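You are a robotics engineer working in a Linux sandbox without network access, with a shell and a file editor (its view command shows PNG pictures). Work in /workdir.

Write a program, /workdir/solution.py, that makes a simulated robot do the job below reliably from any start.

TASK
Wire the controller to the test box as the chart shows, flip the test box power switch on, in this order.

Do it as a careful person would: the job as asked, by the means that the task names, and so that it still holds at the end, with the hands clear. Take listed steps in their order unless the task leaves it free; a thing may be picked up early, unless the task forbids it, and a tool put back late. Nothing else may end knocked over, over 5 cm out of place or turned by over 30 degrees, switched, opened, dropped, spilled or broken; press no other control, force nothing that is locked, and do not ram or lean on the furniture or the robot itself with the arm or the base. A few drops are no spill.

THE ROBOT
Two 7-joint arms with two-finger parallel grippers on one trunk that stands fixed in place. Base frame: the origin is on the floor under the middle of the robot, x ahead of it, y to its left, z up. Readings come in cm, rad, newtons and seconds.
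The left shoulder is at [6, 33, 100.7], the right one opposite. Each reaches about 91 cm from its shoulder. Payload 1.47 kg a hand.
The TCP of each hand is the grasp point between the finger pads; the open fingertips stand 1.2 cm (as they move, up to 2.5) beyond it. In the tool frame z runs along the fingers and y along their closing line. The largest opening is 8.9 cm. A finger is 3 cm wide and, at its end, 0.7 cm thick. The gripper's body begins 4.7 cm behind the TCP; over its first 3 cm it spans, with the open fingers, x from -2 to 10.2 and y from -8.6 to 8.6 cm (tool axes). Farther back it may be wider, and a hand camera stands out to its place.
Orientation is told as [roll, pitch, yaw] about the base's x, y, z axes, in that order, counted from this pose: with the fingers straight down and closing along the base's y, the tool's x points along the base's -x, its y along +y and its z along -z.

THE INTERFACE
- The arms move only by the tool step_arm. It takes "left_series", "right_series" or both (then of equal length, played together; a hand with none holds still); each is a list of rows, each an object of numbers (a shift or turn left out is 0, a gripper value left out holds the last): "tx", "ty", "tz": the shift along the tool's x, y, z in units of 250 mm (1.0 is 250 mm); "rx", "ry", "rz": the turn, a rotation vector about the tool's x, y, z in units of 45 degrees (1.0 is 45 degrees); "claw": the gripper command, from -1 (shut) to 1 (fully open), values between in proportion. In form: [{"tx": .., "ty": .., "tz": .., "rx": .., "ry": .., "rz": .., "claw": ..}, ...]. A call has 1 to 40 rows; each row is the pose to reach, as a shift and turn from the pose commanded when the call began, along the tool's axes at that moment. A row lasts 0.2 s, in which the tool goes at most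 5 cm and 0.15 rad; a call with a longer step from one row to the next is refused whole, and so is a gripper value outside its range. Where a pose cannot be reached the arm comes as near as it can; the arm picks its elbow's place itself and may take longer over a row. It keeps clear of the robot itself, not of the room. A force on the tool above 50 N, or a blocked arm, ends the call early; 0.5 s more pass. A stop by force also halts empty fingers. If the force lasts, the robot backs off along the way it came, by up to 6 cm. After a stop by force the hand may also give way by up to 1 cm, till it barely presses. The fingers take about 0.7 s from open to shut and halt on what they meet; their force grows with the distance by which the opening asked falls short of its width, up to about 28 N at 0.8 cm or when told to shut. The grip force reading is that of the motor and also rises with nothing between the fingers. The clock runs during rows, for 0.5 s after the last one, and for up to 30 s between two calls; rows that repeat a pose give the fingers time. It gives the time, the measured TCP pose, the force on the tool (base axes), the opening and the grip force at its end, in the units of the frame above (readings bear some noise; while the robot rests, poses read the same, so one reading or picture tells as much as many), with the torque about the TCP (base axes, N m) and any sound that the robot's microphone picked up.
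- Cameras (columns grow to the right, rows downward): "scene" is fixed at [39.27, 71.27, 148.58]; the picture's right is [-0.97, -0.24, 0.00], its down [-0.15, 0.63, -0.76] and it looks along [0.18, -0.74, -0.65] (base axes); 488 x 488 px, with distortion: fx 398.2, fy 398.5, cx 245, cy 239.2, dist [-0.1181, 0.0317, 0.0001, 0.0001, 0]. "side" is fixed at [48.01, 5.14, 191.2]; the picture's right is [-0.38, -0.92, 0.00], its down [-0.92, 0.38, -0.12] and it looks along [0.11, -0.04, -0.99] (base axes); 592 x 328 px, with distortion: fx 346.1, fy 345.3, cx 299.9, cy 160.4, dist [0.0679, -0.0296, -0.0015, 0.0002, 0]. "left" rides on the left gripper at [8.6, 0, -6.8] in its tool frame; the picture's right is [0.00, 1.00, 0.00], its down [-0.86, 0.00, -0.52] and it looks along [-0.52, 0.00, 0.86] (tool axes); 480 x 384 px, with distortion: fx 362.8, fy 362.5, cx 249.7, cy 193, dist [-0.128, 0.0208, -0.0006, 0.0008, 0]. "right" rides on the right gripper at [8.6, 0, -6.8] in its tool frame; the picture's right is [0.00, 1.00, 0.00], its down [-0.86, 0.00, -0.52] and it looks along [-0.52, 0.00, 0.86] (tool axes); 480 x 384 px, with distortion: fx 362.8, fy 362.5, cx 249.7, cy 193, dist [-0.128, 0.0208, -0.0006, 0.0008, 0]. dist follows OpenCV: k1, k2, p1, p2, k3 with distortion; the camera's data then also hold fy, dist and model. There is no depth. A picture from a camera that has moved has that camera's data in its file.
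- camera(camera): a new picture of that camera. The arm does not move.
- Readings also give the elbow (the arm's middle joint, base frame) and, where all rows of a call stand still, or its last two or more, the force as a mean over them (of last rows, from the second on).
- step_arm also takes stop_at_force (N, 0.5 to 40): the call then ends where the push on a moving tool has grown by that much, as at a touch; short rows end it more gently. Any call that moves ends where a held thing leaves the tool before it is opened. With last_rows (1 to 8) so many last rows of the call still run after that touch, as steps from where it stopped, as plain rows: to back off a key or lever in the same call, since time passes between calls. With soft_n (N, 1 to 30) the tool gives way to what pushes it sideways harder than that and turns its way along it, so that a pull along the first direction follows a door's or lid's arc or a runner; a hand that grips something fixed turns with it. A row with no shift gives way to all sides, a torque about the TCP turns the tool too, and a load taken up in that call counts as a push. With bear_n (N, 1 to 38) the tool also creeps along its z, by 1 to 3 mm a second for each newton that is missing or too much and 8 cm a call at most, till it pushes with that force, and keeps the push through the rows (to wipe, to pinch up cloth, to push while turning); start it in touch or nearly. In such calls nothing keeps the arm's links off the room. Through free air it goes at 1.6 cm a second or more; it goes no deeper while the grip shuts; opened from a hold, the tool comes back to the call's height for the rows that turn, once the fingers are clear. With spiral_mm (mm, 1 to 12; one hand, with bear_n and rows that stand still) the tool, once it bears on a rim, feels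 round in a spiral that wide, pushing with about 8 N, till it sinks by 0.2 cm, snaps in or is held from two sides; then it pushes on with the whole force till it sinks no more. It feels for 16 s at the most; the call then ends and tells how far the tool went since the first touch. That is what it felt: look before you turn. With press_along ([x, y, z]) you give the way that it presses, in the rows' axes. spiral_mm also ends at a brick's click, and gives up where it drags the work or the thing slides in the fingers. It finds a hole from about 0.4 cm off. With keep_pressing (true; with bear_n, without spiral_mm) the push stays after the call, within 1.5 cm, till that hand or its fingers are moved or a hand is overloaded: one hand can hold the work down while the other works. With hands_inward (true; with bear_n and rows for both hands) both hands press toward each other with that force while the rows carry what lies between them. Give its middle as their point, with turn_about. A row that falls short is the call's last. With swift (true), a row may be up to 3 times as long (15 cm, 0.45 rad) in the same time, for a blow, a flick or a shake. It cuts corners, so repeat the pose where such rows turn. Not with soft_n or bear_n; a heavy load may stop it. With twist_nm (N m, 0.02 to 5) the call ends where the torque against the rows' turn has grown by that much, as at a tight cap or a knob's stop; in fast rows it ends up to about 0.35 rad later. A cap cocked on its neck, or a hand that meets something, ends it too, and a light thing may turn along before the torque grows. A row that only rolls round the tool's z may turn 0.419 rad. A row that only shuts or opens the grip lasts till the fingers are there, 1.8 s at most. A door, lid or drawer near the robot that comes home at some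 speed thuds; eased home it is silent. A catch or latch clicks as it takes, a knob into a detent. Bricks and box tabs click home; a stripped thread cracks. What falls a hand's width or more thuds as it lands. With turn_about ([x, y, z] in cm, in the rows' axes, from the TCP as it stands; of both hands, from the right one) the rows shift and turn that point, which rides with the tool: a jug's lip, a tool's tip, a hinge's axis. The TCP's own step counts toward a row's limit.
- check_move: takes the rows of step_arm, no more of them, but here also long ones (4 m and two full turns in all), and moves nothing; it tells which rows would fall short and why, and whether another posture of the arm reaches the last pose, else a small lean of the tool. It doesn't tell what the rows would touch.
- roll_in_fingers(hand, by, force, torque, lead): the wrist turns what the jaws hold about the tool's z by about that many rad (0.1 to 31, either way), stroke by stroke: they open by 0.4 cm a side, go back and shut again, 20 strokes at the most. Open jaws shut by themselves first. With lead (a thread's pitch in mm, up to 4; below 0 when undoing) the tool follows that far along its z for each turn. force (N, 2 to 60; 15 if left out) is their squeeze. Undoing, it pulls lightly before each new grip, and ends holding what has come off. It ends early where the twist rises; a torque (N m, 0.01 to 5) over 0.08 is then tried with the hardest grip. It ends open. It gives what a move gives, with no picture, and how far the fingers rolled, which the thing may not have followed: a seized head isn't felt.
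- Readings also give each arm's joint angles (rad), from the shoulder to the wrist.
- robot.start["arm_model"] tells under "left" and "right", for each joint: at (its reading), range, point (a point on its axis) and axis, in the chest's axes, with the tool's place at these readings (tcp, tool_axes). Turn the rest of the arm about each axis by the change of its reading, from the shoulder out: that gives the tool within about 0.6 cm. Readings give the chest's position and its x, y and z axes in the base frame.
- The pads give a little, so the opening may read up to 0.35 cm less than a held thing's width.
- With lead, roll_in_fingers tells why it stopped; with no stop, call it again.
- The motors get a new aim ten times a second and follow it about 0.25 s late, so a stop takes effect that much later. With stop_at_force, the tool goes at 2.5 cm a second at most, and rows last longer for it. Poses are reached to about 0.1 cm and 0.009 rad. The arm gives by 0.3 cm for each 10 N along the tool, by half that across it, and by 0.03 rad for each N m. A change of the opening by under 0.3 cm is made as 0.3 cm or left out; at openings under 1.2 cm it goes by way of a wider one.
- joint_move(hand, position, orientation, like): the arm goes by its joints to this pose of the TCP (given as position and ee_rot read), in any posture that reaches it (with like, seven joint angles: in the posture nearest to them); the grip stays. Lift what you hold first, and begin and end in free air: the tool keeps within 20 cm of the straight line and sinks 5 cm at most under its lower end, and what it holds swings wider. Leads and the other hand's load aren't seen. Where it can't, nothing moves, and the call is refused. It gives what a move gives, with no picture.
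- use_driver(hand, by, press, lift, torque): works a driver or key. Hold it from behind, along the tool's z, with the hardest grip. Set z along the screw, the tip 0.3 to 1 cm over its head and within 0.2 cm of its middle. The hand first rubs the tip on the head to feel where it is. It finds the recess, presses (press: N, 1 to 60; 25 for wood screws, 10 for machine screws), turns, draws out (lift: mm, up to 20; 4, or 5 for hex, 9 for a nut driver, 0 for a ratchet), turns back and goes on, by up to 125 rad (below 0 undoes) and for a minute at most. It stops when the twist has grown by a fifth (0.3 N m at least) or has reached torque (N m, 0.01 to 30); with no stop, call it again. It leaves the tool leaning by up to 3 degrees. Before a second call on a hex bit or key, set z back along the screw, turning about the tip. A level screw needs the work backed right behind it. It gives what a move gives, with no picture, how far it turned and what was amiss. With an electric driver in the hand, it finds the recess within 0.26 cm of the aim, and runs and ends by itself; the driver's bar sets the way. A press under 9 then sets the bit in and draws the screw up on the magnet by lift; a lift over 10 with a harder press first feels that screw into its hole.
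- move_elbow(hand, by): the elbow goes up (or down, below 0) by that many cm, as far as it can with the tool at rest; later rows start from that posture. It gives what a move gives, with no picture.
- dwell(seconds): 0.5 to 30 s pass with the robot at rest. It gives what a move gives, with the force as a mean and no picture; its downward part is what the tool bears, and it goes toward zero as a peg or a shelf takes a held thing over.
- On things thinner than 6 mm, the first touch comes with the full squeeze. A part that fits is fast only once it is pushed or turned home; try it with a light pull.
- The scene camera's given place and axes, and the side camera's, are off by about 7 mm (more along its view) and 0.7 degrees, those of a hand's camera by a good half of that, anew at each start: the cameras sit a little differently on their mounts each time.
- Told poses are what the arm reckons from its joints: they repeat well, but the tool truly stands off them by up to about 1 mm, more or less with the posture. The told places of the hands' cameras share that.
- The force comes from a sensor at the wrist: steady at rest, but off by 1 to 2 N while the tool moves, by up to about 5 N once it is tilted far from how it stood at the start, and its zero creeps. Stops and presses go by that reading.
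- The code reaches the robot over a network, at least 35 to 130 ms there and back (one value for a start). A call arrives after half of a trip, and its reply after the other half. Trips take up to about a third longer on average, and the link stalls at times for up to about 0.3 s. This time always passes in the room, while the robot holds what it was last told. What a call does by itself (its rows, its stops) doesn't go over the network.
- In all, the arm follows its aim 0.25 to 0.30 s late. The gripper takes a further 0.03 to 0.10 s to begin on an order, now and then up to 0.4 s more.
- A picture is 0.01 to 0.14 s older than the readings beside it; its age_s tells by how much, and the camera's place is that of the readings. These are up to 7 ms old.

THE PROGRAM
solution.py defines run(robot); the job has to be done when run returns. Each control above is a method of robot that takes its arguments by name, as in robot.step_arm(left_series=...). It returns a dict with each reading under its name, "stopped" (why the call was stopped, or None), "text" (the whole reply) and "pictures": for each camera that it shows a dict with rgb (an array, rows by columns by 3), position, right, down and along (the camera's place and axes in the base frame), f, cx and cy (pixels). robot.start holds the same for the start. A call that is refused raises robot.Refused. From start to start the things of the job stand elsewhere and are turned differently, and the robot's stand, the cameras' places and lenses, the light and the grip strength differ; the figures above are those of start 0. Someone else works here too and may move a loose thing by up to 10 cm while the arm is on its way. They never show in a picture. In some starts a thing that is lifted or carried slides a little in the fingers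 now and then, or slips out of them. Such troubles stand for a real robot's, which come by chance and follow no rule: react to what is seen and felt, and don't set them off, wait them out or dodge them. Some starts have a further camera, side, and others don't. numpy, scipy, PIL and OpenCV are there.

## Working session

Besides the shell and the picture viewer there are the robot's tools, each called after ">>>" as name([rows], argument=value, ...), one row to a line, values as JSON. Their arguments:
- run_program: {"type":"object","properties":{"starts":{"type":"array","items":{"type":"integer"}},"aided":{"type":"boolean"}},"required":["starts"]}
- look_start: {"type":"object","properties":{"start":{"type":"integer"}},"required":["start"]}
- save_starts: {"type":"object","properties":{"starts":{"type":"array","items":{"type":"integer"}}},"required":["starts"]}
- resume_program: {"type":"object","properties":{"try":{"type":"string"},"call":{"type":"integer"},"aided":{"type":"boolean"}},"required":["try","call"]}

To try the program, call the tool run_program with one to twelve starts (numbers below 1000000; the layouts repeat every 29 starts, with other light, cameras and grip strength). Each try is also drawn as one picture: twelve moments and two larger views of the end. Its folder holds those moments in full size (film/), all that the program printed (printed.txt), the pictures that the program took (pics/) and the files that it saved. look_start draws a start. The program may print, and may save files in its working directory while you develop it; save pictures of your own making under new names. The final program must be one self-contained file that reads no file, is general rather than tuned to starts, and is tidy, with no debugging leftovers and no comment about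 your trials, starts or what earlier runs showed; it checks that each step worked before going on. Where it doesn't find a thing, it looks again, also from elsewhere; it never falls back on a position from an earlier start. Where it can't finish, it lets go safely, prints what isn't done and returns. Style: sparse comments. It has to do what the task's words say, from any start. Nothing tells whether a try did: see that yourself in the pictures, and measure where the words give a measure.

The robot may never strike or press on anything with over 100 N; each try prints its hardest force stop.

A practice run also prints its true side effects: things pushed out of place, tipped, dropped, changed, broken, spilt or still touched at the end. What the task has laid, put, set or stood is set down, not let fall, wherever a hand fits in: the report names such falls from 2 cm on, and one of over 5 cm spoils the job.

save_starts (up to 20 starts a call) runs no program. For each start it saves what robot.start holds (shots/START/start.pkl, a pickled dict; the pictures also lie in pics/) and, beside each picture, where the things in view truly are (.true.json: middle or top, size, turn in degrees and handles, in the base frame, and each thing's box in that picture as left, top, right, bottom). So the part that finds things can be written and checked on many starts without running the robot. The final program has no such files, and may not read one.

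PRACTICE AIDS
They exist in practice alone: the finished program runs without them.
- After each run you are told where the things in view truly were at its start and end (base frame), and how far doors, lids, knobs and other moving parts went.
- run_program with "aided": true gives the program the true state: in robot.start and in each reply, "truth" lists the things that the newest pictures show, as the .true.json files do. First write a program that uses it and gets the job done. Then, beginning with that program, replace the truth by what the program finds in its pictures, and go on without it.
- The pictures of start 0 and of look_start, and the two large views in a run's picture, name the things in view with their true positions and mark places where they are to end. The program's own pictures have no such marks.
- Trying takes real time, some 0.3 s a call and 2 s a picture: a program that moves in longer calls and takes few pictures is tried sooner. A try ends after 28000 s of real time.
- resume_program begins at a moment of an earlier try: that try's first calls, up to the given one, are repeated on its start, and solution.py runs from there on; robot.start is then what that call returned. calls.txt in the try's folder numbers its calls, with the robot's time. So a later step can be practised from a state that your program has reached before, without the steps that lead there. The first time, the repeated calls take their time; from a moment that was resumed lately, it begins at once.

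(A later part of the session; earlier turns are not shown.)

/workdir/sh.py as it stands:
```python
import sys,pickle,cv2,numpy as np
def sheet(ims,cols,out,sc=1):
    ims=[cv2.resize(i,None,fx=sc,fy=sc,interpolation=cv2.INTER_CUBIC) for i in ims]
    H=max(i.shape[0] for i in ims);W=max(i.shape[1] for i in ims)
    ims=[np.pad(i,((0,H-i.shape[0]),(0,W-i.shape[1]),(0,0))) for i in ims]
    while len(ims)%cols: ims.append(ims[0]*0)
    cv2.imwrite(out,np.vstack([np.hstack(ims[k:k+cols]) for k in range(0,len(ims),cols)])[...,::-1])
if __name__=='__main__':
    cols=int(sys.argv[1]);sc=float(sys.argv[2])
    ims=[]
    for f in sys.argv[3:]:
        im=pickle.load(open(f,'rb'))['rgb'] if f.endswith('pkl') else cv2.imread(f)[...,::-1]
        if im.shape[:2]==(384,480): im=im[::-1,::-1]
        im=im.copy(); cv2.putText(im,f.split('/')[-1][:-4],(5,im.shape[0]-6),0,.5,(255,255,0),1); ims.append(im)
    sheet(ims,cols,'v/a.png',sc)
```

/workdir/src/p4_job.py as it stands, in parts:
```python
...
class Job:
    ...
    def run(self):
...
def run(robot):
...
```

View /workdir/v/a.png

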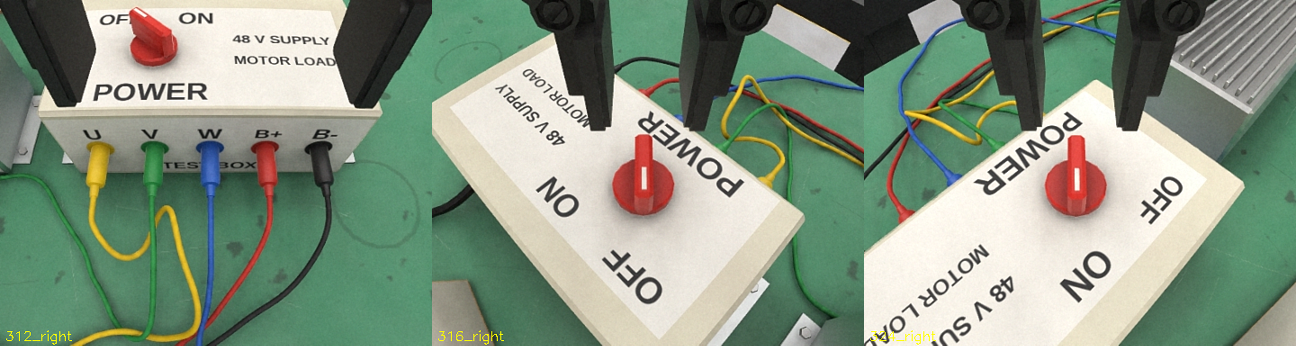

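>>> run_program(starts=[120,121,122,123,124,125,126,127,128,129,130,131], aided=false)

```text
start 120: the program ran to its end; ended at 712 s after 333 calls; force stops 0; side effects: none; picture: runs/027_start120/film.png
truly, at the start (base frame, cm): blue lead middle [52.2, -13.3, 74.4]; blue plug middle [46.2, 17.0, 74.7], turned -173.0 degrees; blue plug middle [56.3, -43.7, 74.6], turned -171.0 degrees; red lead middle [47.3, -10.0, 74.5]; red plug middle [50.2, 19.7, 74.7], turned 177.0 degrees; red plug middle [44.4, -39.9, 74.6], turned 176.0 degrees; yellow lead middle [48.8, 0.3, 74.4]; yellow plug middle [50.8, 31.2, 74.7], turned 174.0 degrees; yellow plug middle [47.0, -30.5, 74.7], turned 179.0 degrees; black lead middle [53.1, 9.2, 74.3]; black plug middle [48.4, 39.9, 74.6], turned -172.0 degrees; black plug middle [57.8, -21.5, 74.6], turned -171.0 degrees; green lead middle [59.9, -1.4, 74.3]; green plug middle [61.5, 29.7, 74.6], turned 177.0 degrees; green plug middle [58.3, -32.4, 74.6], turned 177.0 degrees; test box power switch middle [71.5, -11.0, 84.2], turned to 0.0 degrees (shut 0.0, open 90.0)
truly, at the end (base frame, cm): blue lead middle [51.7, -6.9, 75.7]; blue plug middle [64.8, 6.6, 78.5], turned 90.0 degrees; blue plug middle [64.8, -15.0, 78.5], turned -90.0 degrees; red lead middle [52.8, 1.6, 76.1]; red plug middle [64.8, 23.4, 78.5], turned 90.0 degrees; red plug middle [64.8, -19.2, 78.5], turned -90.0 degrees; yellow lead middle [53.4, 2.2, 76.0]; yellow plug middle [64.8, 15.0, 78.5], turned 90.0 degrees; yellow plug middle [64.8, -6.6, 78.5], turned -90.0 degrees; black lead middle [54.9, 0.3, 75.6]; black plug middle [64.8, 19.2, 78.5], turned 90.0 degrees; black plug middle [64.8, -23.4, 78.5], turned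 -90.0 degrees; green lead middle [55.9, -1.1, 76.2]; green plug middle [64.8, 10.8, 78.5], turned 90.0 degrees; green plug middle [64.8, -10.8, 78.5], turned -90.0 degrees; test box power switch middle [71.5, -11.0, 84.2], turned to 90.0 degrees (shut 0.0, open 90.0)
truly, parts that move: test box power switch turns from 0 (shut) to 90 (open) degrees: 0 at the start, 0 to 90 on the way, 90 at the end

start 121: the program ran to its end; ended at 637 s after 280 calls; force stops 0; side effects: none; picture: runs/027_start121/film.png
truly, at the start (base frame, cm): blue lead middle [40.0, -6.6, 74.3]; blue plug middle [40.6, 24.5, 74.6], turned 179.0 degrees; blue plug middle [39.5, -37.7, 74.6], turned 179.0 degrees; red lead middle [48.7, -15.8, 74.3]; red plug middle [45.7, 15.1, 74.6], turned -176.0 degrees; red plug middle [51.6, -46.8, 74.6], turned -175.0 degrees; yellow lead middle [54.2, 3.5, 74.3]; yellow plug middle [59.8, 34.1, 74.6], turned 169.0 degrees; yellow plug middle [48.2, -27.0, 74.7], turned 169.0 degrees; black lead middle [47.7, -5.9, 74.3]; black plug middle [49.2, 24.0, 74.6], turned 178.0 degrees; black plug middle [44.4, -35.2, 74.6], turned -167.0 degrees; green lead middle [57.1, -12.0, 74.3]; green plug middle [55.0, 19.0, 74.6], turned -171.0 degrees; green plug middle [58.2, -43.1, 74.6], turned -178.0 degrees; test box power switch middle [66.5, -16.0, 84.2], turned to 0.0 degrees (shut 0.0, open 90.0)
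truly, at the end (base frame, cm): blue lead middle [47.1, -3.7, 75.9]; blue plug middle [59.8, 1.6, 78.5], turned 90.0 degrees; blue plug middle [59.8, -20.0, 78.5], turned -90.0 degrees; red lead middle [48.2, -3.8, 75.7]; red plug middle [59.8, 18.4, 78.5], turned 90.0 degrees; red plug middle [59.8, -24.2, 78.5], turned -90.0 degrees; yellow lead middle [54.7, 3.3, 75.5]; yellow plug middle [59.8, 10.0, 78.5], turned 90.0 degrees; yellow plug middle [59.8, -11.6, 78.5], turned 90.0 degrees; black lead middle [48.2, -7.1, 75.8]; black plug middle [59.8, 14.2, 78.5], turned 90.0 degrees; black plug middle [59.8, -28.4, 78.5], turned -90.0 degrees; green lead middle [54.3, -3.2, 76.2]; green plug middle [59.8, 5.8, 78.5], turned -100.0 degrees; green plug middle [59.8, -15.8, 78.5], turned -90.0 degrees; test box power switch middle [66.5, -16.0, 84.2], turned to 90.0 degrees (shut 0.0, open 90.0)
truly, parts that move: test box power switch turns from 0 (shut) to 90 (open) degrees: 0 at the start, 0 to 90 on the way, 90 at the end

start 122: the program ran to its end; ended at 637 s after 283 calls; force stops 0; side effects: none; picture: runs/027_start122/film.png
truly, at the start (base frame, cm): blue lead middle [40.4, -5.3, 74.6]; blue plug middle [35.2, 25.3, 74.6], turned 180.0 degrees; blue plug middle [46.0, -36.0, 74.6], turned 161.0 degrees; red lead middle [37.3, 6.7, 74.4]; red plug middle [35.7, 37.6, 74.6], turned -178.0 degrees; red plug middle [38.3, -24.1, 74.6], turned -177.0 degrees; yellow lead middle [41.5, -0.2, 74.4]; yellow plug middle [42.1, 30.5, 74.6], turned -180.0 degrees; yellow plug middle [42.1, -30.0, 74.6], turned -159.0 degrees; black lead middle [50.1, 11.3, 74.3]; black plug middle [54.3, 42.1, 74.6], turned 170.0 degrees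; black plug middle [45.9, -19.5, 74.6], turned 172.0 degrees; green lead middle [51.5, 2.7, 74.3]; green plug middle [54.4, 33.7, 74.6], turned 171.0 degrees; green plug middle [49.2, -28.3, 74.6], turned 176.0 degrees; test box power switch middle [61.5, -6.0, 84.2], turned to 0.0 degrees (shut 0.0, open 90.0)
truly, at the end (base frame, cm): blue lead middle [39.4, 0.5, 76.0]; blue plug middle [54.8, 11.6, 78.5], turned 175.0 degrees; blue plug middle [54.8, -10.0, 78.5], turned -90.0 degrees; red lead middle [42.9, 5.9, 76.2]; red plug middle [54.8, 28.4, 78.5], turned 90.0 degrees; red plug middle [54.8, -14.2, 78.5], turned -90.0 degrees; yellow lead middle [42.9, 3.6, 76.0]; yellow plug middle [54.8, 20.0, 78.5], turned 90.0 degrees; yellow plug middle [54.8, -1.6, 78.5], turned -90.0 degrees; black lead middle [47.0, 4.1, 75.6]; black plug middle [54.8, 24.2, 78.5], turned 90.0 degrees; black plug middle [54.8, -18.4, 78.5], turned -45.0 degrees; green lead middle [45.1, 5.8, 76.2]; green plug middle [54.8, 15.8, 78.5], turned 90.0 degrees; green plug middle [54.8, -5.8, 78.5], turned -90.0 degrees; test box power switch middle [61.5, -6.0, 84.2], turned to 90.0 degrees (shut 0.0, open 90.0)
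truly, parts that move: test box power switch turns from 0 (shut) to 90 (open) degrees: 0 at the start, 0 to 90 on the way, 90 at the end

start 123: the program ran to its end; ended at 740 s after 329 calls; force stops 0; side effects: none; picture: runs/027_start123/film.png
truly, at the start (base frame, cm): blue lead middle [43.3, -6.3, 74.3]; blue plug middle [43.4, 24.8, 74.6], turned 180.0 degrees; blue plug middle [43.2, -37.4, 74.6], turned 180.0 degrees; red lead middle [47.6, -9.0, 74.3]; red plug middle [47.7, 22.0, 74.6], turned 180.0 degrees; red plug middle [47.5, -40.1, 74.6], turned 180.0 degrees; yellow lead middle [51.6, -8.7, 74.3]; yellow plug middle [51.0, 22.4, 74.6], turned -179.0 degrees; yellow plug middle [52.3, -39.8, 74.6], turned -179.0 degrees; black lead middle [56.0, -7.4, 74.3]; black plug middle [55.9, 23.7, 74.6], turned -180.0 degrees; black plug middle [56.2, -38.5, 74.6], turned -180.0 degrees; green lead middle [60.8, 2.1, 74.3]; green plug middle [61.4, 33.2, 74.6], turned 179.0 degrees; green plug middle [60.1, -29.0, 74.6], turned 179.0 degrees; test box power switch middle [71.5, -16.0, 84.2], turned to 0.0 degrees (shut 0.0, open 90.0)
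truly, at the end (base frame, cm): blue lead middle [49.2, -7.1, 76.0]; blue plug middle [64.8, 1.6, 78.5], turned 90.0 degrees; blue plug middle [64.8, -20.0, 78.5], turned -90.0 degrees; red lead middle [53.1, -3.5, 76.1]; red plug middle [64.8, 18.4, 78.5], turned 90.0 degrees; red plug middle [64.8, -24.2, 78.5], turned -90.0 degrees; yellow lead middle [49.6, -2.8, 75.7]; yellow plug middle [64.8, 10.0, 78.5], turned 90.0 degrees; yellow plug middle [64.8, -11.6, 78.5], turned -90.0 degrees; black lead middle [52.8, -6.7, 75.8]; black plug middle [64.8, 14.2, 78.5], turned 90.0 degrees; black plug middle [64.8, -28.4, 78.5], turned -90.0 degrees; green lead middle [56.8, -3.2, 75.9]; green plug middle [64.8, 5.8, 78.5], turned -99.0 degrees; green plug middle [64.8, -15.8, 78.5], turned -90.0 degrees; test box power switch middle [71.5, -16.0, 84.2], turned to 90.0 degrees (shut 0.0, open 90.0)
truly, parts that move: test box power switch turns from 0 (shut) to 90 (open) degrees: 0 at the start, 0 to 90 on the way, 90 at the end

start 124: the program ran to its end; ended at 757 s after 354 calls; force stops 0; side effects: none; picture: runs/027_start124/film.png
truly, at the start (base frame, cm): blue lead middle [47.6, -14.5, 74.3]; blue plug middle [46.1, 16.6, 74.6], turned -177.0 degrees; blue plug middle [49.1, -45.6, 74.6], turned -177.0 degrees; red lead middle [60.9, -15.4, 74.3]; red plug middle [58.2, 15.1, 74.6], turned -169.0 degrees; red plug middle [63.9, -46.0, 74.6], turned -172.0 degrees; yellow lead middle [54.7, -12.4, 74.3]; yellow plug middle [52.7, 18.6, 74.6], turned -176.0 degrees; yellow plug middle [56.8, -43.5, 74.6], turned -176.0 degrees; black lead middle [58.2, -2.9, 74.3]; black plug middle [54.5, 27.7, 74.6], turned -172.0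 degrees; black plug middle [63.4, -33.3, 74.7], turned -164.0 degrees; green lead middle [62.7, 1.8, 74.3]; green plug middle [66.3, 32.5, 74.6], turned 172.0 degrees; green plug middle [59.0, -29.0, 74.7], turned 173.0 degrees; test box power switch middle [71.5, -16.0, 84.2], turned to 0.0 degrees (shut 0.0, open 90.0)
truly, at the end (base frame, cm): blue lead middle [49.7, -5.8, 75.8]; blue plug middle [64.8, 1.6, 78.5], turned 90.0 degrees; blue plug middle [64.8, -20.0, 78.5], turned -90.0 degrees; red lead middle [53.7, -4.8, 75.7]; red plug middle [64.8, 18.4, 78.5], turned 90.0 degrees; red plug middle [64.8, -24.2, 78.5], turned -90.0 degrees; yellow lead middle [52.8, -6.8, 75.6]; yellow plug middle [64.8, 10.0, 78.5], turned 90.0 degrees; yellow plug middle [64.8, -11.6, 78.5], turned -90.0 degrees; black lead middle [54.4, -8.1, 75.6]; black plug middle [64.8, 14.2, 78.5], turned 90.0 degrees; black plug middle [64.8, -28.4, 78.5], turned -89.0 degrees; green lead middle [57.8, -2.6, 75.7]; green plug middle [64.8, 5.8, 78.5], turned 90.0 degrees; green plug middle [64.8, -15.8, 78.5], turned 90.0 degrees; test box power switch middle [71.5, -16.0, 84.2], turned to 90.0 degrees (shut 0.0, open 90.0)
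truly, parts that move: test box power switch turns from 0 (shut) to 90 (open) degrees: 0 at the start, 0 to 90 on the way, 90 at the end

start 125: the program ran to its end; ended at 636 s after 282 calls; force stops 0; side effects: none; picture: runs/027_start125/film.png
truly, at the start (base frame, cm): blue lead middle [51.6, -7.4, 74.3]; blue plug middle [49.5, 23.4, 74.6], turned -174.0 degrees; blue plug middle [54.6, -38.1, 74.6], turned -176.0 degrees; red lead middle [53.0, 2.2, 74.3]; red plug middle [53.8, 33.2, 74.6], turned 178.0 degrees; red plug middle [52.4, -28.8, 74.6], turned -179.0 degrees; yellow lead middle [61.2, 14.9, 74.4]; yellow plug middle [56.9, 45.4, 74.6], turned 177.0 degrees; yellow plug middle [67.3, -15.5, 74.7], turned -169.0 degrees; black lead middle [58.4, 9.9, 74.3]; black plug middle [61.6, 40.3, 74.6], turned -171.0 degrees; black plug middle [55.5, -20.9, 74.6], turned 175.0 degrees; green lead middle [65.7, -3.2, 74.3]; green plug middle [63.1, 27.8, 74.6], turned -175.0 degrees; green plug middle [68.2, -34.2, 74.6], turned -175.0 degrees; test box power switch middle [76.5, -6.0, 84.2], turned to 0.0 degrees (shut 0.0, open 90.0)
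truly, at the end (base frame, cm): blue lead middle [54.2, 1.4, 75.9]; blue plug middle [69.8, 11.6, 78.5], turned 90.0 degrees; blue plug middle [69.8, -10.0, 78.5], turned -90.0 degrees; red lead middle [57.6, 7.3, 76.1]; red plug middle [69.8, 28.4, 78.5], turned 90.0 degrees; red plug middle [69.8, -14.2, 78.5], turned -90.0 degrees; yellow lead middle [61.4, 9.9, 76.2]; yellow plug middle [69.8, 20.0, 78.5], turned 90.0 degrees; yellow plug middle [69.8, -1.6, 78.5], turned -90.0 degrees; black lead middle [58.2, 3.8, 75.6]; black plug middle [69.8, 24.2, 78.5], turned 90.0 degrees; black plug middle [69.8, -18.4, 78.5], turned -90.0 degrees; green lead middle [58.4, 2.3, 75.9]; green plug middle [69.8, 15.8, 78.5], turned 90.0 degrees; green plug middle [69.8, -5.8, 78.5], turned -90.0 degrees; test box power switch middle [76.5, -6.0, 84.2], turned to 90.0 degrees (shut 0.0, open 90.0)
truly, parts that move: test box power switch turns from 0 (shut) to 90 (open) degrees: 0 at the start, 0 to 90 on the way, 90 at the end

start 126: the program ran to its end; ended at 654 s after 295 calls; force stops 0; side effects: none; picture: runs/027_start126/film.png
truly, at the start (base frame, cm): blue lead middle [45.1, 8.6, 74.3]; blue plug middle [45.9, 39.7, 74.6], turned 178.0 degrees; blue plug middle [44.3, -22.5, 74.6], turned 178.0 degrees; red lead middle [49.1, -4.2, 74.3]; red plug middle [48.6, 26.9, 74.6], turned -179.0 degrees; red plug middle [49.6, -35.3, 74.6], turned -179.0 degrees; yellow lead middle [63.7, 11.2, 74.3]; yellow plug middle [63.3, 42.4, 74.6], turned -180.0 degrees; yellow plug middle [63.7, -19.9, 74.6], turned -180.0 degrees; black lead middle [58.5, 6.1, 74.3]; black plug middle [59.9, 37.1, 74.6], turned 177.0 degrees; black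 plug middle [57.1, -25.0, 74.6], turned 177.0 degrees; green lead middle [61.0, -11.2, 74.3]; green plug middle [60.0, 19.8, 74.7], turned -173.0 degrees; green plug middle [59.6, -42.2, 74.6], turned 177.0 degrees; test box power switch middle [71.5, -11.0, 84.2], turned to 0.0 degrees (shut 0.0, open 90.0)
truly, at the end (base frame, cm): blue lead middle [50.2, 0.0, 75.8]; blue plug middle [64.8, 6.6, 78.5], turned 90.0 degrees; blue plug middle [64.8, -15.0, 78.5], turned -90.0 degrees; red lead middle [52.8, 1.9, 75.7]; red plug middle [64.8, 23.4, 78.5], turned 90.0 degrees; red plug middle [64.8, -19.2, 78.5], turned -90.0 degrees; yellow lead middle [56.2, 1.3, 75.9]; yellow plug middle [64.8, 15.0, 78.5], turned 90.0 degrees; yellow plug middle [64.8, -6.6, 78.5], turned -90.0 degrees; black lead middle [55.0, -0.7, 75.6]; black plug middle [64.8, 19.2, 78.5], turned 90.0 degrees; black plug middle [64.8, -23.4, 78.5], turned -90.0 degrees; green lead middle [56.9, -3.2, 76.4]; green plug middle [64.8, 10.8, 78.5], turned 90.0 degrees; green plug middle [64.8, -10.8, 78.5], turned -90.0 degrees; test box power switch middle [71.5, -11.0, 84.2], turned to 90.0 degrees (shut 0.0, open 90.0)
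truly, parts that move: test box power switch turns from 0 (shut) to 90 (open) degrees: 0 at the start, 0 to 90 on the way, 90 at the end

start 127: the program ran to its end; ended at 701 s after 316 calls; force stops 0; side effects: none; picture: runs/027_start127/film.png
truly, at the start (base frame, cm): blue lead middle [33.2, -12.5, 74.3]; blue plug middle [34.0, 18.5, 74.6], turned 179.0 degrees; blue plug middle [32.4, -43.6, 74.6], turned 178.0 degrees; red lead middle [36.4, 2.7, 74.3]; red plug middle [33.5, 33.6, 74.6], turned -175.0 degrees; red plug middle [39.3, -28.3, 74.6], turned -175.0 degrees; yellow lead middle [54.6, -17.9, 74.3]; yellow plug middle [54.9, 13.2, 74.6], turned 176.0 degrees; yellow plug middle [57.0, -48.9, 74.6], turned -176.0 degrees; black lead middle [50.3, -8.1, 74.3]; black plug middle [46.2, 22.7, 74.6], turned -172.0 degrees; black plug middle [54.4, -39.0, 74.6], turned -172.0 degrees; green lead middle [52.6, 0.4, 74.3]; green plug middle [53.0, 31.5, 74.6], turned 179.0 degrees; green plug middle [52.1, -30.7, 74.7], turned 176.0 degrees; test box power switch middle [61.5, -16.0, 84.2], turned to 0.0 degrees (shut 0.0, open 90.0)
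truly, at the end (base frame, cm): blue lead middle [39.2, -8.9, 75.7]; blue plug middle [54.8, 1.6, 78.5], turned 90.0 degrees; blue plug middle [54.8, -20.0, 78.5], turned -90.0 degrees; red lead middle [42.9, -2.9, 75.6]; red plug middle [54.8, 18.4, 78.5], turned 90.0 degrees; red plug middle [54.8, -24.2, 78.5], turned -90.0 degrees; yellow lead middle [46.9, -7.9, 76.0]; yellow plug middle [54.8, 10.0, 78.5], turned 90.0 degrees; yellow plug middle [54.8, -11.6, 78.5], turned -90.0 degrees; black lead middle [45.3, -8.0, 75.5]; black plug middle [54.8, 14.2, 78.5], turned 90.0 degrees; black plug middle [54.8, -28.4, 78.5], turned -90.0 degrees; green lead middle [47.5, -9.9, 76.2]; green plug middle [54.8, 5.8, 78.5], turned 90.0 degrees; green plug middle [54.8, -15.8, 78.5], turned -91.0 degrees; test box power switch middle [61.5, -16.0, 84.2], turned to 90.0 degrees (shut 0.0, open 90.0)
truly, parts that move: test box power switch turns from 0 (shut) to 90 (open) degrees: 0 at the start, 0 to 90 on the way, 90 at the end

start 128: the program ran to its end; ended at 755 s after 344 calls; force stops 0; side effects: none; picture: runs/027_start128/film.png
truly, at the start (base frame, cm): blue lead middle [34.8, 4.0, 74.3]; blue plug middle [33.7, 35.0, 74.6], turned -178.0 degrees; blue plug middle [35.9, -27.1, 74.6], turned -178.0 degrees; red lead middle [39.1, 6.9, 74.3]; red plug middle [38.5, 38.0, 74.6], turned -179.0 degrees; red plug middle [39.8, -24.2, 74.6], turned -179.0 degrees; yellow lead middle [54.6, 9.0, 74.5]; yellow plug middle [53.6, 39.8, 74.6], turned 179.0 degrees; yellow plug middle [53.9, -21.8, 74.7], turned 166.0 degrees; black lead middle [52.5, 17.1, 74.3]; black plug middle [57.7, 47.6, 74.6], turned 174.0 degrees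; black plug middle [47.2, -13.3, 74.6], turned 172.0 degrees; green lead middle [54.2, -8.0, 74.3]; green plug middle [49.9, 22.7, 74.6], turned -175.0 degrees; green plug middle [58.6, -38.7, 74.6], turned -171.0 degrees; test box power switch middle [61.5, -6.0, 84.2], turned to 0.0 degrees (shut 0.0, open 90.0)
truly, at the end (base frame, cm): blue lead middle [39.2, 1.6, 75.8]; blue plug middle [54.8, 11.6, 78.5], turned 90.0 degrees; blue plug middle [54.8, -10.0, 78.5], turned -90.0 degrees; red lead middle [42.8, 7.0, 75.9]; red plug middle [54.8, 28.4, 78.5], turned 90.0 degrees; red plug middle [54.8, -14.2, 78.5], turned -90.0 degrees; yellow lead middle [43.3, 2.1, 76.1]; yellow plug middle [54.8, 20.0, 78.5], turned 90.0 degrees; yellow plug middle [54.8, -1.6, 78.5], turned -90.0 degrees; black lead middle [43.0, 4.1, 75.9]; black plug middle [54.8, 24.2, 78.5], turned 90.0 degrees; black plug middle [54.8, -18.4, 78.5], turned -90.0 degrees; green lead middle [41.3, -0.1, 75.9]; green plug middle [54.8, 15.8, 78.5], turned 90.0 degrees; green plug middle [54.8, -5.8, 78.5], turned -90.0 degrees; test box power switch middle [61.5, -6.0, 84.2], turned to 90.0 degrees (shut 0.0, open 90.0)
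truly, parts that move: test box power switch turns from 0 (shut) to 90 (open) degrees: 0 at the start, 0 to 90 on the way, 90 at the end

start 129: the program ran to its end; ended at 736 s after 339 calls; force stops 0; side effects: none; picture: runs/027_start129/film.png
truly, at the start (base frame, cm): blue lead middle [39.9, 0.8, 74.3]; blue plug middle [39.0, 31.9, 74.6], turned -178.0 degrees; blue plug middle [40.8, -30.2, 74.6], turned -178.0 degrees; red lead middle [51.7, 16.5, 74.4]; red plug middle [47.6, 47.4, 74.6], turned -170.0 degrees; red plug middle [58.1, -13.7, 74.6], turned -167.0 degrees; yellow lead middle [43.3, 12.0, 74.3]; yellow plug middle [39.8, 42.9, 74.6], turned -174.0 degrees; yellow plug middle [46.8, -18.9, 74.6], turned -174.0 degrees; black lead middle [47.7, 10.6, 74.3]; black plug middle [43.4, 41.4, 74.6], turned -172.0 degrees; black plug middle [52.1, -20.2, 74.6], turned -172.0 degrees; green lead middle [54.4, 5.2, 74.5]; green plug middle [52.4, 34.7, 74.6], turned -160.0 degrees; green plug middle [55.6, -24.2, 74.6], turned -156.0 degrees; test box power switch middle [66.5, -6.0, 84.2], turned to 0.0 degrees (shut 0.0, open 90.0)
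truly, at the end (base frame, cm): blue lead middle [47.4, 0.9, 75.6]; blue plug middle [59.8, 11.6, 78.5], turned 90.0 degrees; blue plug middle [59.8, -10.0, 78.5], turned -90.0 degrees; red lead middle [48.1, 6.5, 75.8]; red plug middle [59.8, 28.4, 78.5], turned -90.0 degrees; red plug middle [59.8, -14.2, 78.5], turned 90.0 degrees; yellow lead middle [46.2, 5.4, 75.5]; yellow plug middle [59.8, 20.0, 78.5], turned 90.0 degrees; yellow plug middle [59.8, -1.6, 78.5], turned -90.0 degrees; black lead middle [47.7, 3.7, 75.8]; black plug middle [59.8, 24.2, 78.5], turned 90.0 degrees; black plug middle [59.8, -18.4, 78.5], turned -90.0 degrees; green lead middle [49.7, 1.9, 75.9]; green plug middle [59.8, 15.8, 78.5], turned 90.0 degrees; green plug middle [59.8, -5.8, 78.5], turned -91.0 degrees; test box power switch middle [66.5, -6.0, 84.2], turned to 90.0 degrees (shut 0.0, open 90.0)
truly, parts that move: test box power switch turns from 0 (shut) to 90 (open) degrees: 0 at the start, 0 to 90 on the way, 90 at the end

start 130: the program ran to its end; ended at 667 s after 300 calls; force stops 0; side effects: none; picture: runs/027_start130/film.png
truly, at the start (base frame, cm): blue lead middle [43.8, 1.7, 74.3]; blue plug middle [43.5, 32.8, 74.6], turned -180.0 degrees; blue plug middle [44.0, -29.4, 74.6], turned -180.0 degrees; red lead middle [48.3, -0.6, 74.3]; red plug middle [47.2, 30.2, 74.6], turned -179.0 degrees; red plug middle [48.7, -31.3, 74.6], turned -178.0 degrees; yellow lead middle [50.5, 9.6, 74.3]; yellow plug middle [53.5, 40.3, 74.6], turned 174.0 degrees; yellow plug middle [46.9, -20.9, 74.6], turned -179.0 degrees; black lead middle [53.9, -5.3, 74.3]; black plug middle [54.8, 25.8, 74.6], turned 178.0 degrees; black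 plug middle [53.0, -36.3, 74.6], turned 178.0 degrees; green lead middle [63.3, -6.9, 74.3]; green plug middle [63.4, 24.2, 74.6], turned 180.0 degrees; green plug middle [63.1, -38.0, 74.6], turned 180.0 degrees; test box power switch middle [71.5, -11.0, 84.2], turned to 0.0 degrees (shut 0.0, open 90.0)
truly, at the end (base frame, cm): blue lead middle [49.3, -2.2, 75.9]; blue plug middle [64.8, 6.6, 78.5], turned 90.0 degrees; blue plug middle [64.8, -15.0, 78.5], turned -90.0 degrees; red lead middle [53.8, 1.6, 76.1]; red plug middle [64.8, 23.4, 78.5], turned 90.0 degrees; red plug middle [64.8, -19.2, 78.5], turned -90.0 degrees; yellow lead middle [49.3, 3.9, 75.7]; yellow plug middle [64.8, 15.0, 78.5], turned 90.0 degrees; yellow plug middle [64.8, -6.6, 78.5], turned -90.0 degrees; black lead middle [53.9, -1.7, 76.0]; black plug middle [64.8, 19.2, 78.5], turned 90.0 degrees; black plug middle [64.8, -23.4, 78.5], turned -90.0 degrees; green lead middle [57.3, 1.3, 75.8]; green plug middle [64.8, 10.8, 78.5], turned 90.0 degrees; green plug middle [64.8, -10.8, 78.5], turned 91.0 degrees; test box power switch middle [71.5, -11.0, 84.2], turned to 90.0 degrees (shut 0.0, open 90.0)
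truly, parts that move: test box power switch turns from 0 (shut) to 90 (open) degrees: 0 at the start, 0 to 90 on the way, 90 at the end

start 131: the program ran to its end; ended at 701 s after 324 calls; force stops 0; side effects: none; picture: runs/027_start131/film.png
truly, at the start (base frame, cm): blue lead middle [47.2, -7.3, 74.3]; blue plug middle [44.8, 23.6, 74.6], turned -176.0 degrees; blue plug middle [49.7, -38.3, 74.6], turned -175.0 degrees; red lead middle [46.6, 12.1, 74.8]; red plug middle [48.6, 42.5, 74.6], turned 17.0 degrees; red plug middle [49.8, -17.9, 74.6], turned -10.0 degrees; yellow lead middle [46.3, 3.0, 74.7]; yellow plug middle [46.7, 33.3, 74.6], turned -2.0 degrees; yellow plug middle [50.6, -27.0, 74.6], turned 0.0 degrees; black lead middle [58.8, 11.2, 74.3]; black plug middle [59.6, 42.3, 74.6], turned 179.0 degrees; black plug middle [58.0, -19.9, 74.6], turned 179.0 degrees; green lead middle [64.3, 4.4, 74.3]; green plug middle [67.1, 35.4, 74.6], turned 172.0 degrees; green plug middle [61.9, -26.7, 74.6], turned 176.0 degrees; test box power switch middle [71.5, -11.0, 84.2], turned to 0.0 degrees (shut 0.0, open 90.0)
truly, at the end (base frame, cm): blue lead middle [51.0, -5.0, 75.7]; blue plug middle [64.8, 6.6, 78.5], turned 90.0 degrees; blue plug middle [64.8, -15.0, 78.5], turned -90.0 degrees; red lead middle [52.7, 2.3, 76.0]; red plug middle [64.8, 23.4, 78.5], turned -90.0 degrees; red plug middle [64.8, -19.2, 78.5], turned 90.0 degrees; yellow lead middle [50.2, 0.9, 75.9]; yellow plug middle [64.8, 15.0, 78.5], turned -90.0 degrees; yellow plug middle [64.8, -6.6, 78.5], turned 90.0 degrees; black lead middle [53.4, -2.1, 75.6]; black plug middle [64.8, 19.2, 78.5], turned 90.0 degrees; black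 plug middle [64.8, -23.4, 78.5], turned -90.0 degrees; green lead middle [52.5, -2.7, 76.3]; green plug middle [64.8, 10.8, 78.5], turned 90.0 degrees; green plug middle [64.8, -10.8, 78.5], turned -90.0 degrees; test box power switch middle [71.5, -11.0, 84.2], turned to 90.0 degrees (shut 0.0, open 90.0)
truly, parts that move: test box power switch turns from 0 (shut) to 90 (open) degrees: 0 at the start, 0 to 90 on the way, 90 at the end
```

```bash
cd /workdir && md5sum solution.py && cat runs/02[67]_*/printed.txt | wc -c && python3 - <<'E'
import glob,collections
# calls between two pictures: 5 = grip and carry to the socket; otherwise what followed a close look
for d in sorted(glob.glob('runs/02[67]_start*')):
    kinds=[l.split()[3] for l in open(d+'/calls.txt') if len(l.split())>3]
    gaps=[];n=0
    for k in kinds:
        if k=='camera': gaps.append(n);n=0
        elif k=='step_arm': n+=1
    g=gaps[22:-2];c=collections.Counter();i=0
    while i<len(g):
        if g[i]==5 and i+1<len(g): c['carry->%d'%g[i+1]]+=1;i+=2
        else:
            if g[i]>5: c[{8:'grip missed',9:'lost on lift',10:'shifted'}.get(g[i],g[i])]+=1
            i+=1
    print(d[9:],dict(c))
E
python3 sh.py 2 0.7 $(ls runs/027_start131/film/*.png | tail -2)
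```

```text
16df84e478ba5369e9ccab1475269baa  solution.py
0
start108 {11: 1, 'shifted': 2, 'carry->6': 9, 'carry->8': 1}
start109 {11: 1, 'carry->6': 9, 'shifted': 2, 'carry->8': 1}
start110 {11: 1, 'carry->6': 8, 'shifted': 1, 'carry->7': 1, 'carry->8': 1}
start111 {11: 1, 'carry->6': 8, 'shifted': 1, 'carry->7': 1, 'carry->8': 1}
start112 {11: 1, 'carry->6': 7, 'shifted': 2, 'carry->7': 2, 'carry->8': 1}
start113 {11: 3, 'shifted': 4, 'carry->6': 6, 'grip missed': 1, 'carry->7': 3, 'carry->8': 1}
start114 {11: 1, 'carry->6': 9, 'carry->7': 1, 'carry->8': 1}
start115 {11: 1, 'shifted': 2, 'carry->6': 9, 'carry->8': 1}
start116 {11: 1, 'shifted': 1, 'carry->6': 9, 'carry->8': 1}
start117 {11: 1, 'carry->6': 7, 'shifted': 2, 'carry->7': 2, 'carry->8': 1}
start118 {11: 1, 'shifted': 3, 'carry->6': 8, 'carry->7': 1, 'carry->8': 1}
start119 {11: 1, 'shifted': 2, 'carry->6': 9, 'carry->8': 1}
start120 {11: 2, 'shifted': 2, 'carry->6': 7, 'grip missed': 1, 'carry->7': 2, 'carry->9': 1}
start121 {11: 1, 'shifted': 1, 'carry->6': 9, 'carry->9': 1}
start122 {11: 1, 'shifted': 1, 'carry->6': 9, 'carry->9': 1}
start123 {11: 2, 'carry->6': 9, 'shifted': 3, 'carry->8': 1}
start124 {11: 1, 'shifted': 5, 'carry->6': 8, 'carry->7': 1, 'carry->8': 1}
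start125 {11: 1, 'carry->6': 8, 'shifted': 1, 'carry->7': 1, 'carry->8': 1}
start126 {11: 1, 'shifted': 2, 'carry->6': 9, 'carry->8': 1}
start127 {11: 1, 'shifted': 3, 'carry->6': 8, 'carry->7': 1, 'carry->8': 1}
start128 {11: 1, 'shifted': 5, 'carry->6': 8, 'carry->7': 1, 'carry->8': 1}
start129 {11: 3, 'carry->6': 6, 'shifted': 2, 'carry->7': 3, 'carry->8': 1}
start130 {11: 1, 'shifted': 2, 'carry->6': 9, 'carry->8': 1}
start131 {11: 2, 'shifted': 2, 'carry->6': 9, 'lost on lift': 1, 'carry->8': 1}
```

View /workdir/v/a.png

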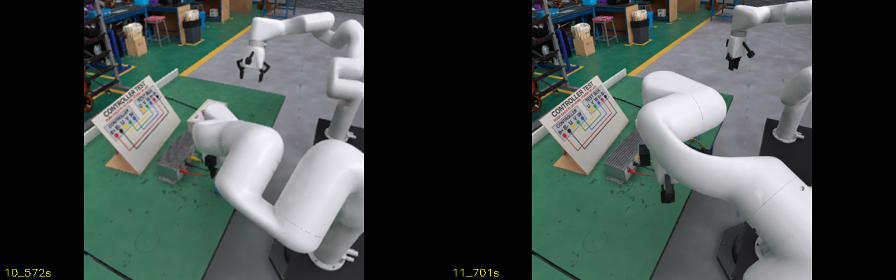

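```bash
cd /workdir && python3 - <<'E'
import glob,subprocess
files=[]
for d in ['runs/026_start113','runs/027_start120','runs/027_start131','runs/026_start114']:
    rows=[l.split() for l in open(d+'/calls.txt') if len(l.split())>3]
    pics=sorted(p for p in glob.glob(d+'/pics/*.png') if not p.split('/')[-1].startswith('000'))
    gaps=[];cur=[];t=0
    for r in rows:
        if r[3]=='camera': gaps.append(cur);cur=[]
        elif r[3]=='step_arm': cur.append(round(float(r[1])-t,1))
        t=float(r[1])
    print(d,len(pics),len(gaps))
    for i in range(23,len(gaps)-5):
        n,prev=len(gaps[i]),len(gaps[i-1])
        odd=(n in(8,9) and prev!=5) if '114' not in d else (n==7 and prev==5)
        if odd:
            print('  ',pics[i-1].split('/')[-1],gaps[i-1],gaps[i]); files+=[pics[i-1]]
            side=pics[i-1].split('_')[-1]
            files+=[next(p for p in pics[i:] if p.endswith(side))]
subprocess.run(['python3','sh.py','4','0.7']+files)
E
```

```text
runs/026_start113 70 70
   239_right.png [2.5, 2.1] [1.1, 2.5, 1.8, 5.7, 1.0, 2.1, 1.8, 1.1]
runs/027_start120 64 64
   222_left.png [1.8, 2.4] [1.1, 2.5, 2.0, 1.1, 1.1, 2.0, 2.1, 1.1]
runs/027_start131 64 64
   303_right.png [2.2, 1.9] [1.2, 2.3, 1.8, 1.2, 2.9, 1.0, 2.0, 1.6, 1.0]
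runs/026_start114 59 59
   278_right.png [1.2, 2.5, 1.8, 1.0, 13.0] [2.9, 4.5, 1.0, 2.1, 4.2, 1.1, 1.0]
```

View /workdir/v/a.png

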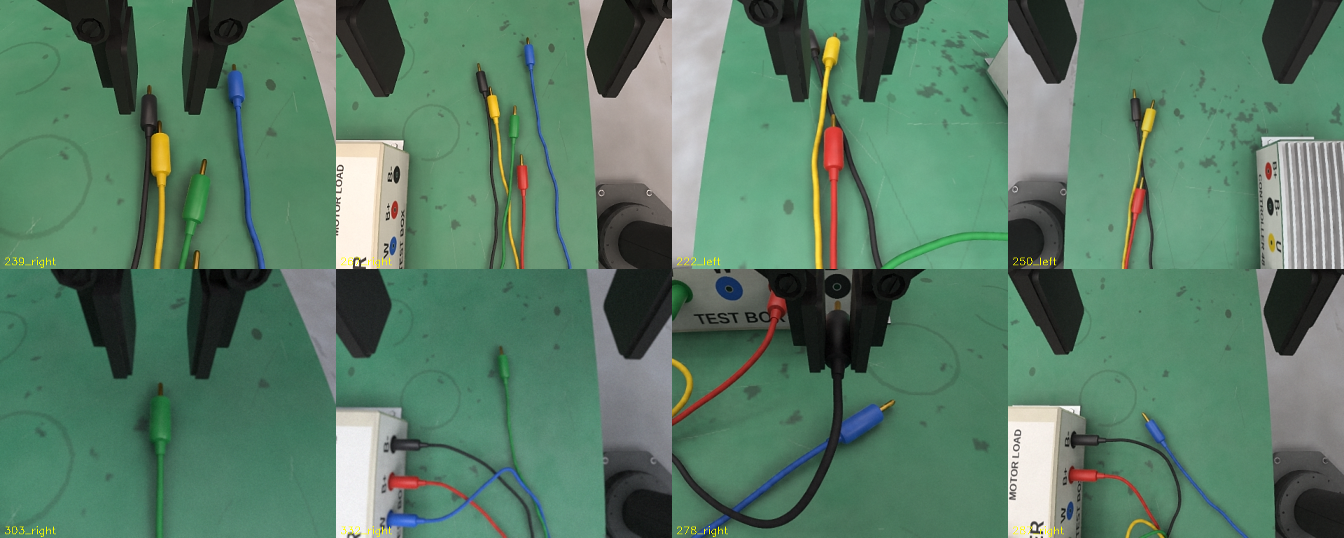

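```bash
cd /workdir && python3 - <<'E'
import glob,subprocess
d='runs/026_start114'
rows=[l.split() for l in open(d+'/calls.txt') if len(l.split())>3]
pics=sorted(p for p in glob.glob(d+'/pics/*.png') if not p.split('/')[-1].startswith('000'))
gaps=[];cur=[];t=0
for r in rows:
    if r[3]=='camera': gaps.append(cur);cur=[]
    elif r[3]=='step_arm': cur.append(round(float(r[1])-t,1))
    t=float(r[1])
sel=[]
for i in range(23,len(gaps)-2):
    if len(gaps[i-1])==5: print(pics[i-1].split('/')[-1],gaps[i]); sel.append(pics[i-1])
subprocess.run(['python3','sh.py','6','0.45']+sel)
E
```

```text
112_left.png [3.0, 4.0, 1.4, 2.1, 4.0, 1.0]
131_right.png [3.1, 6.4, 1.0, 2.1, 4.0, 1.0]
151_left.png [3.0, 4.9, 1.4, 2.0, 4.1, 1.0]
170_right.png [2.9, 4.1, 1.0, 2.1, 4.2, 1.1]
188_left.png [2.9, 4.8, 1.1, 2.0, 4.2, 1.1]
207_right.png [3.0, 8.9, 1.1, 2.0, 4.2, 1.0]
226_left.png [3.0, 4.5, 1.1, 2.0, 4.0, 1.1]
243_right.png [5.0, 4.9, 1.1, 2.0, 1.8, 1.1]
261_left.png [3.0, 10.0, 1.5, 2.0, 4.1, 1.0]
278_right.png [2.9, 4.5, 1.0, 2.1, 4.2, 1.1, 1.0]
297_right.png [3.0, 5.1, 1.0, 2.0, 4.1, 1.0, 1.1, 4.0]
```

View /workdir/v/a.png

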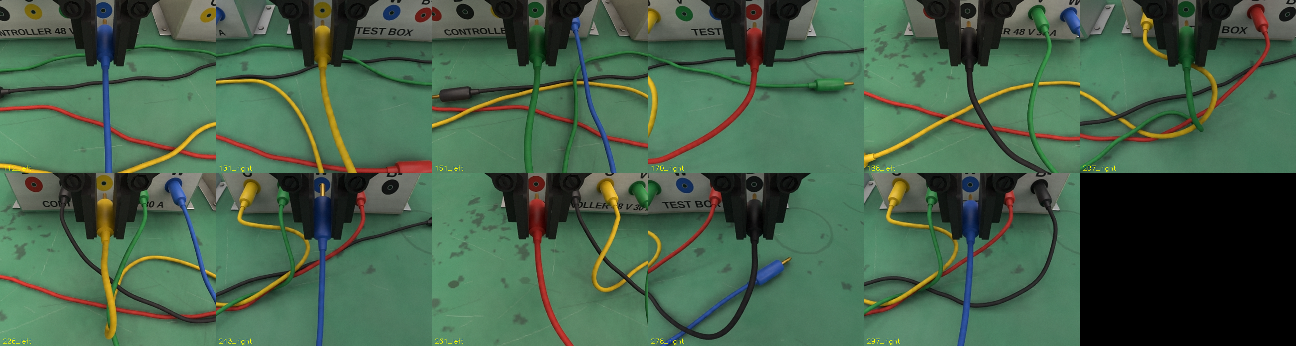

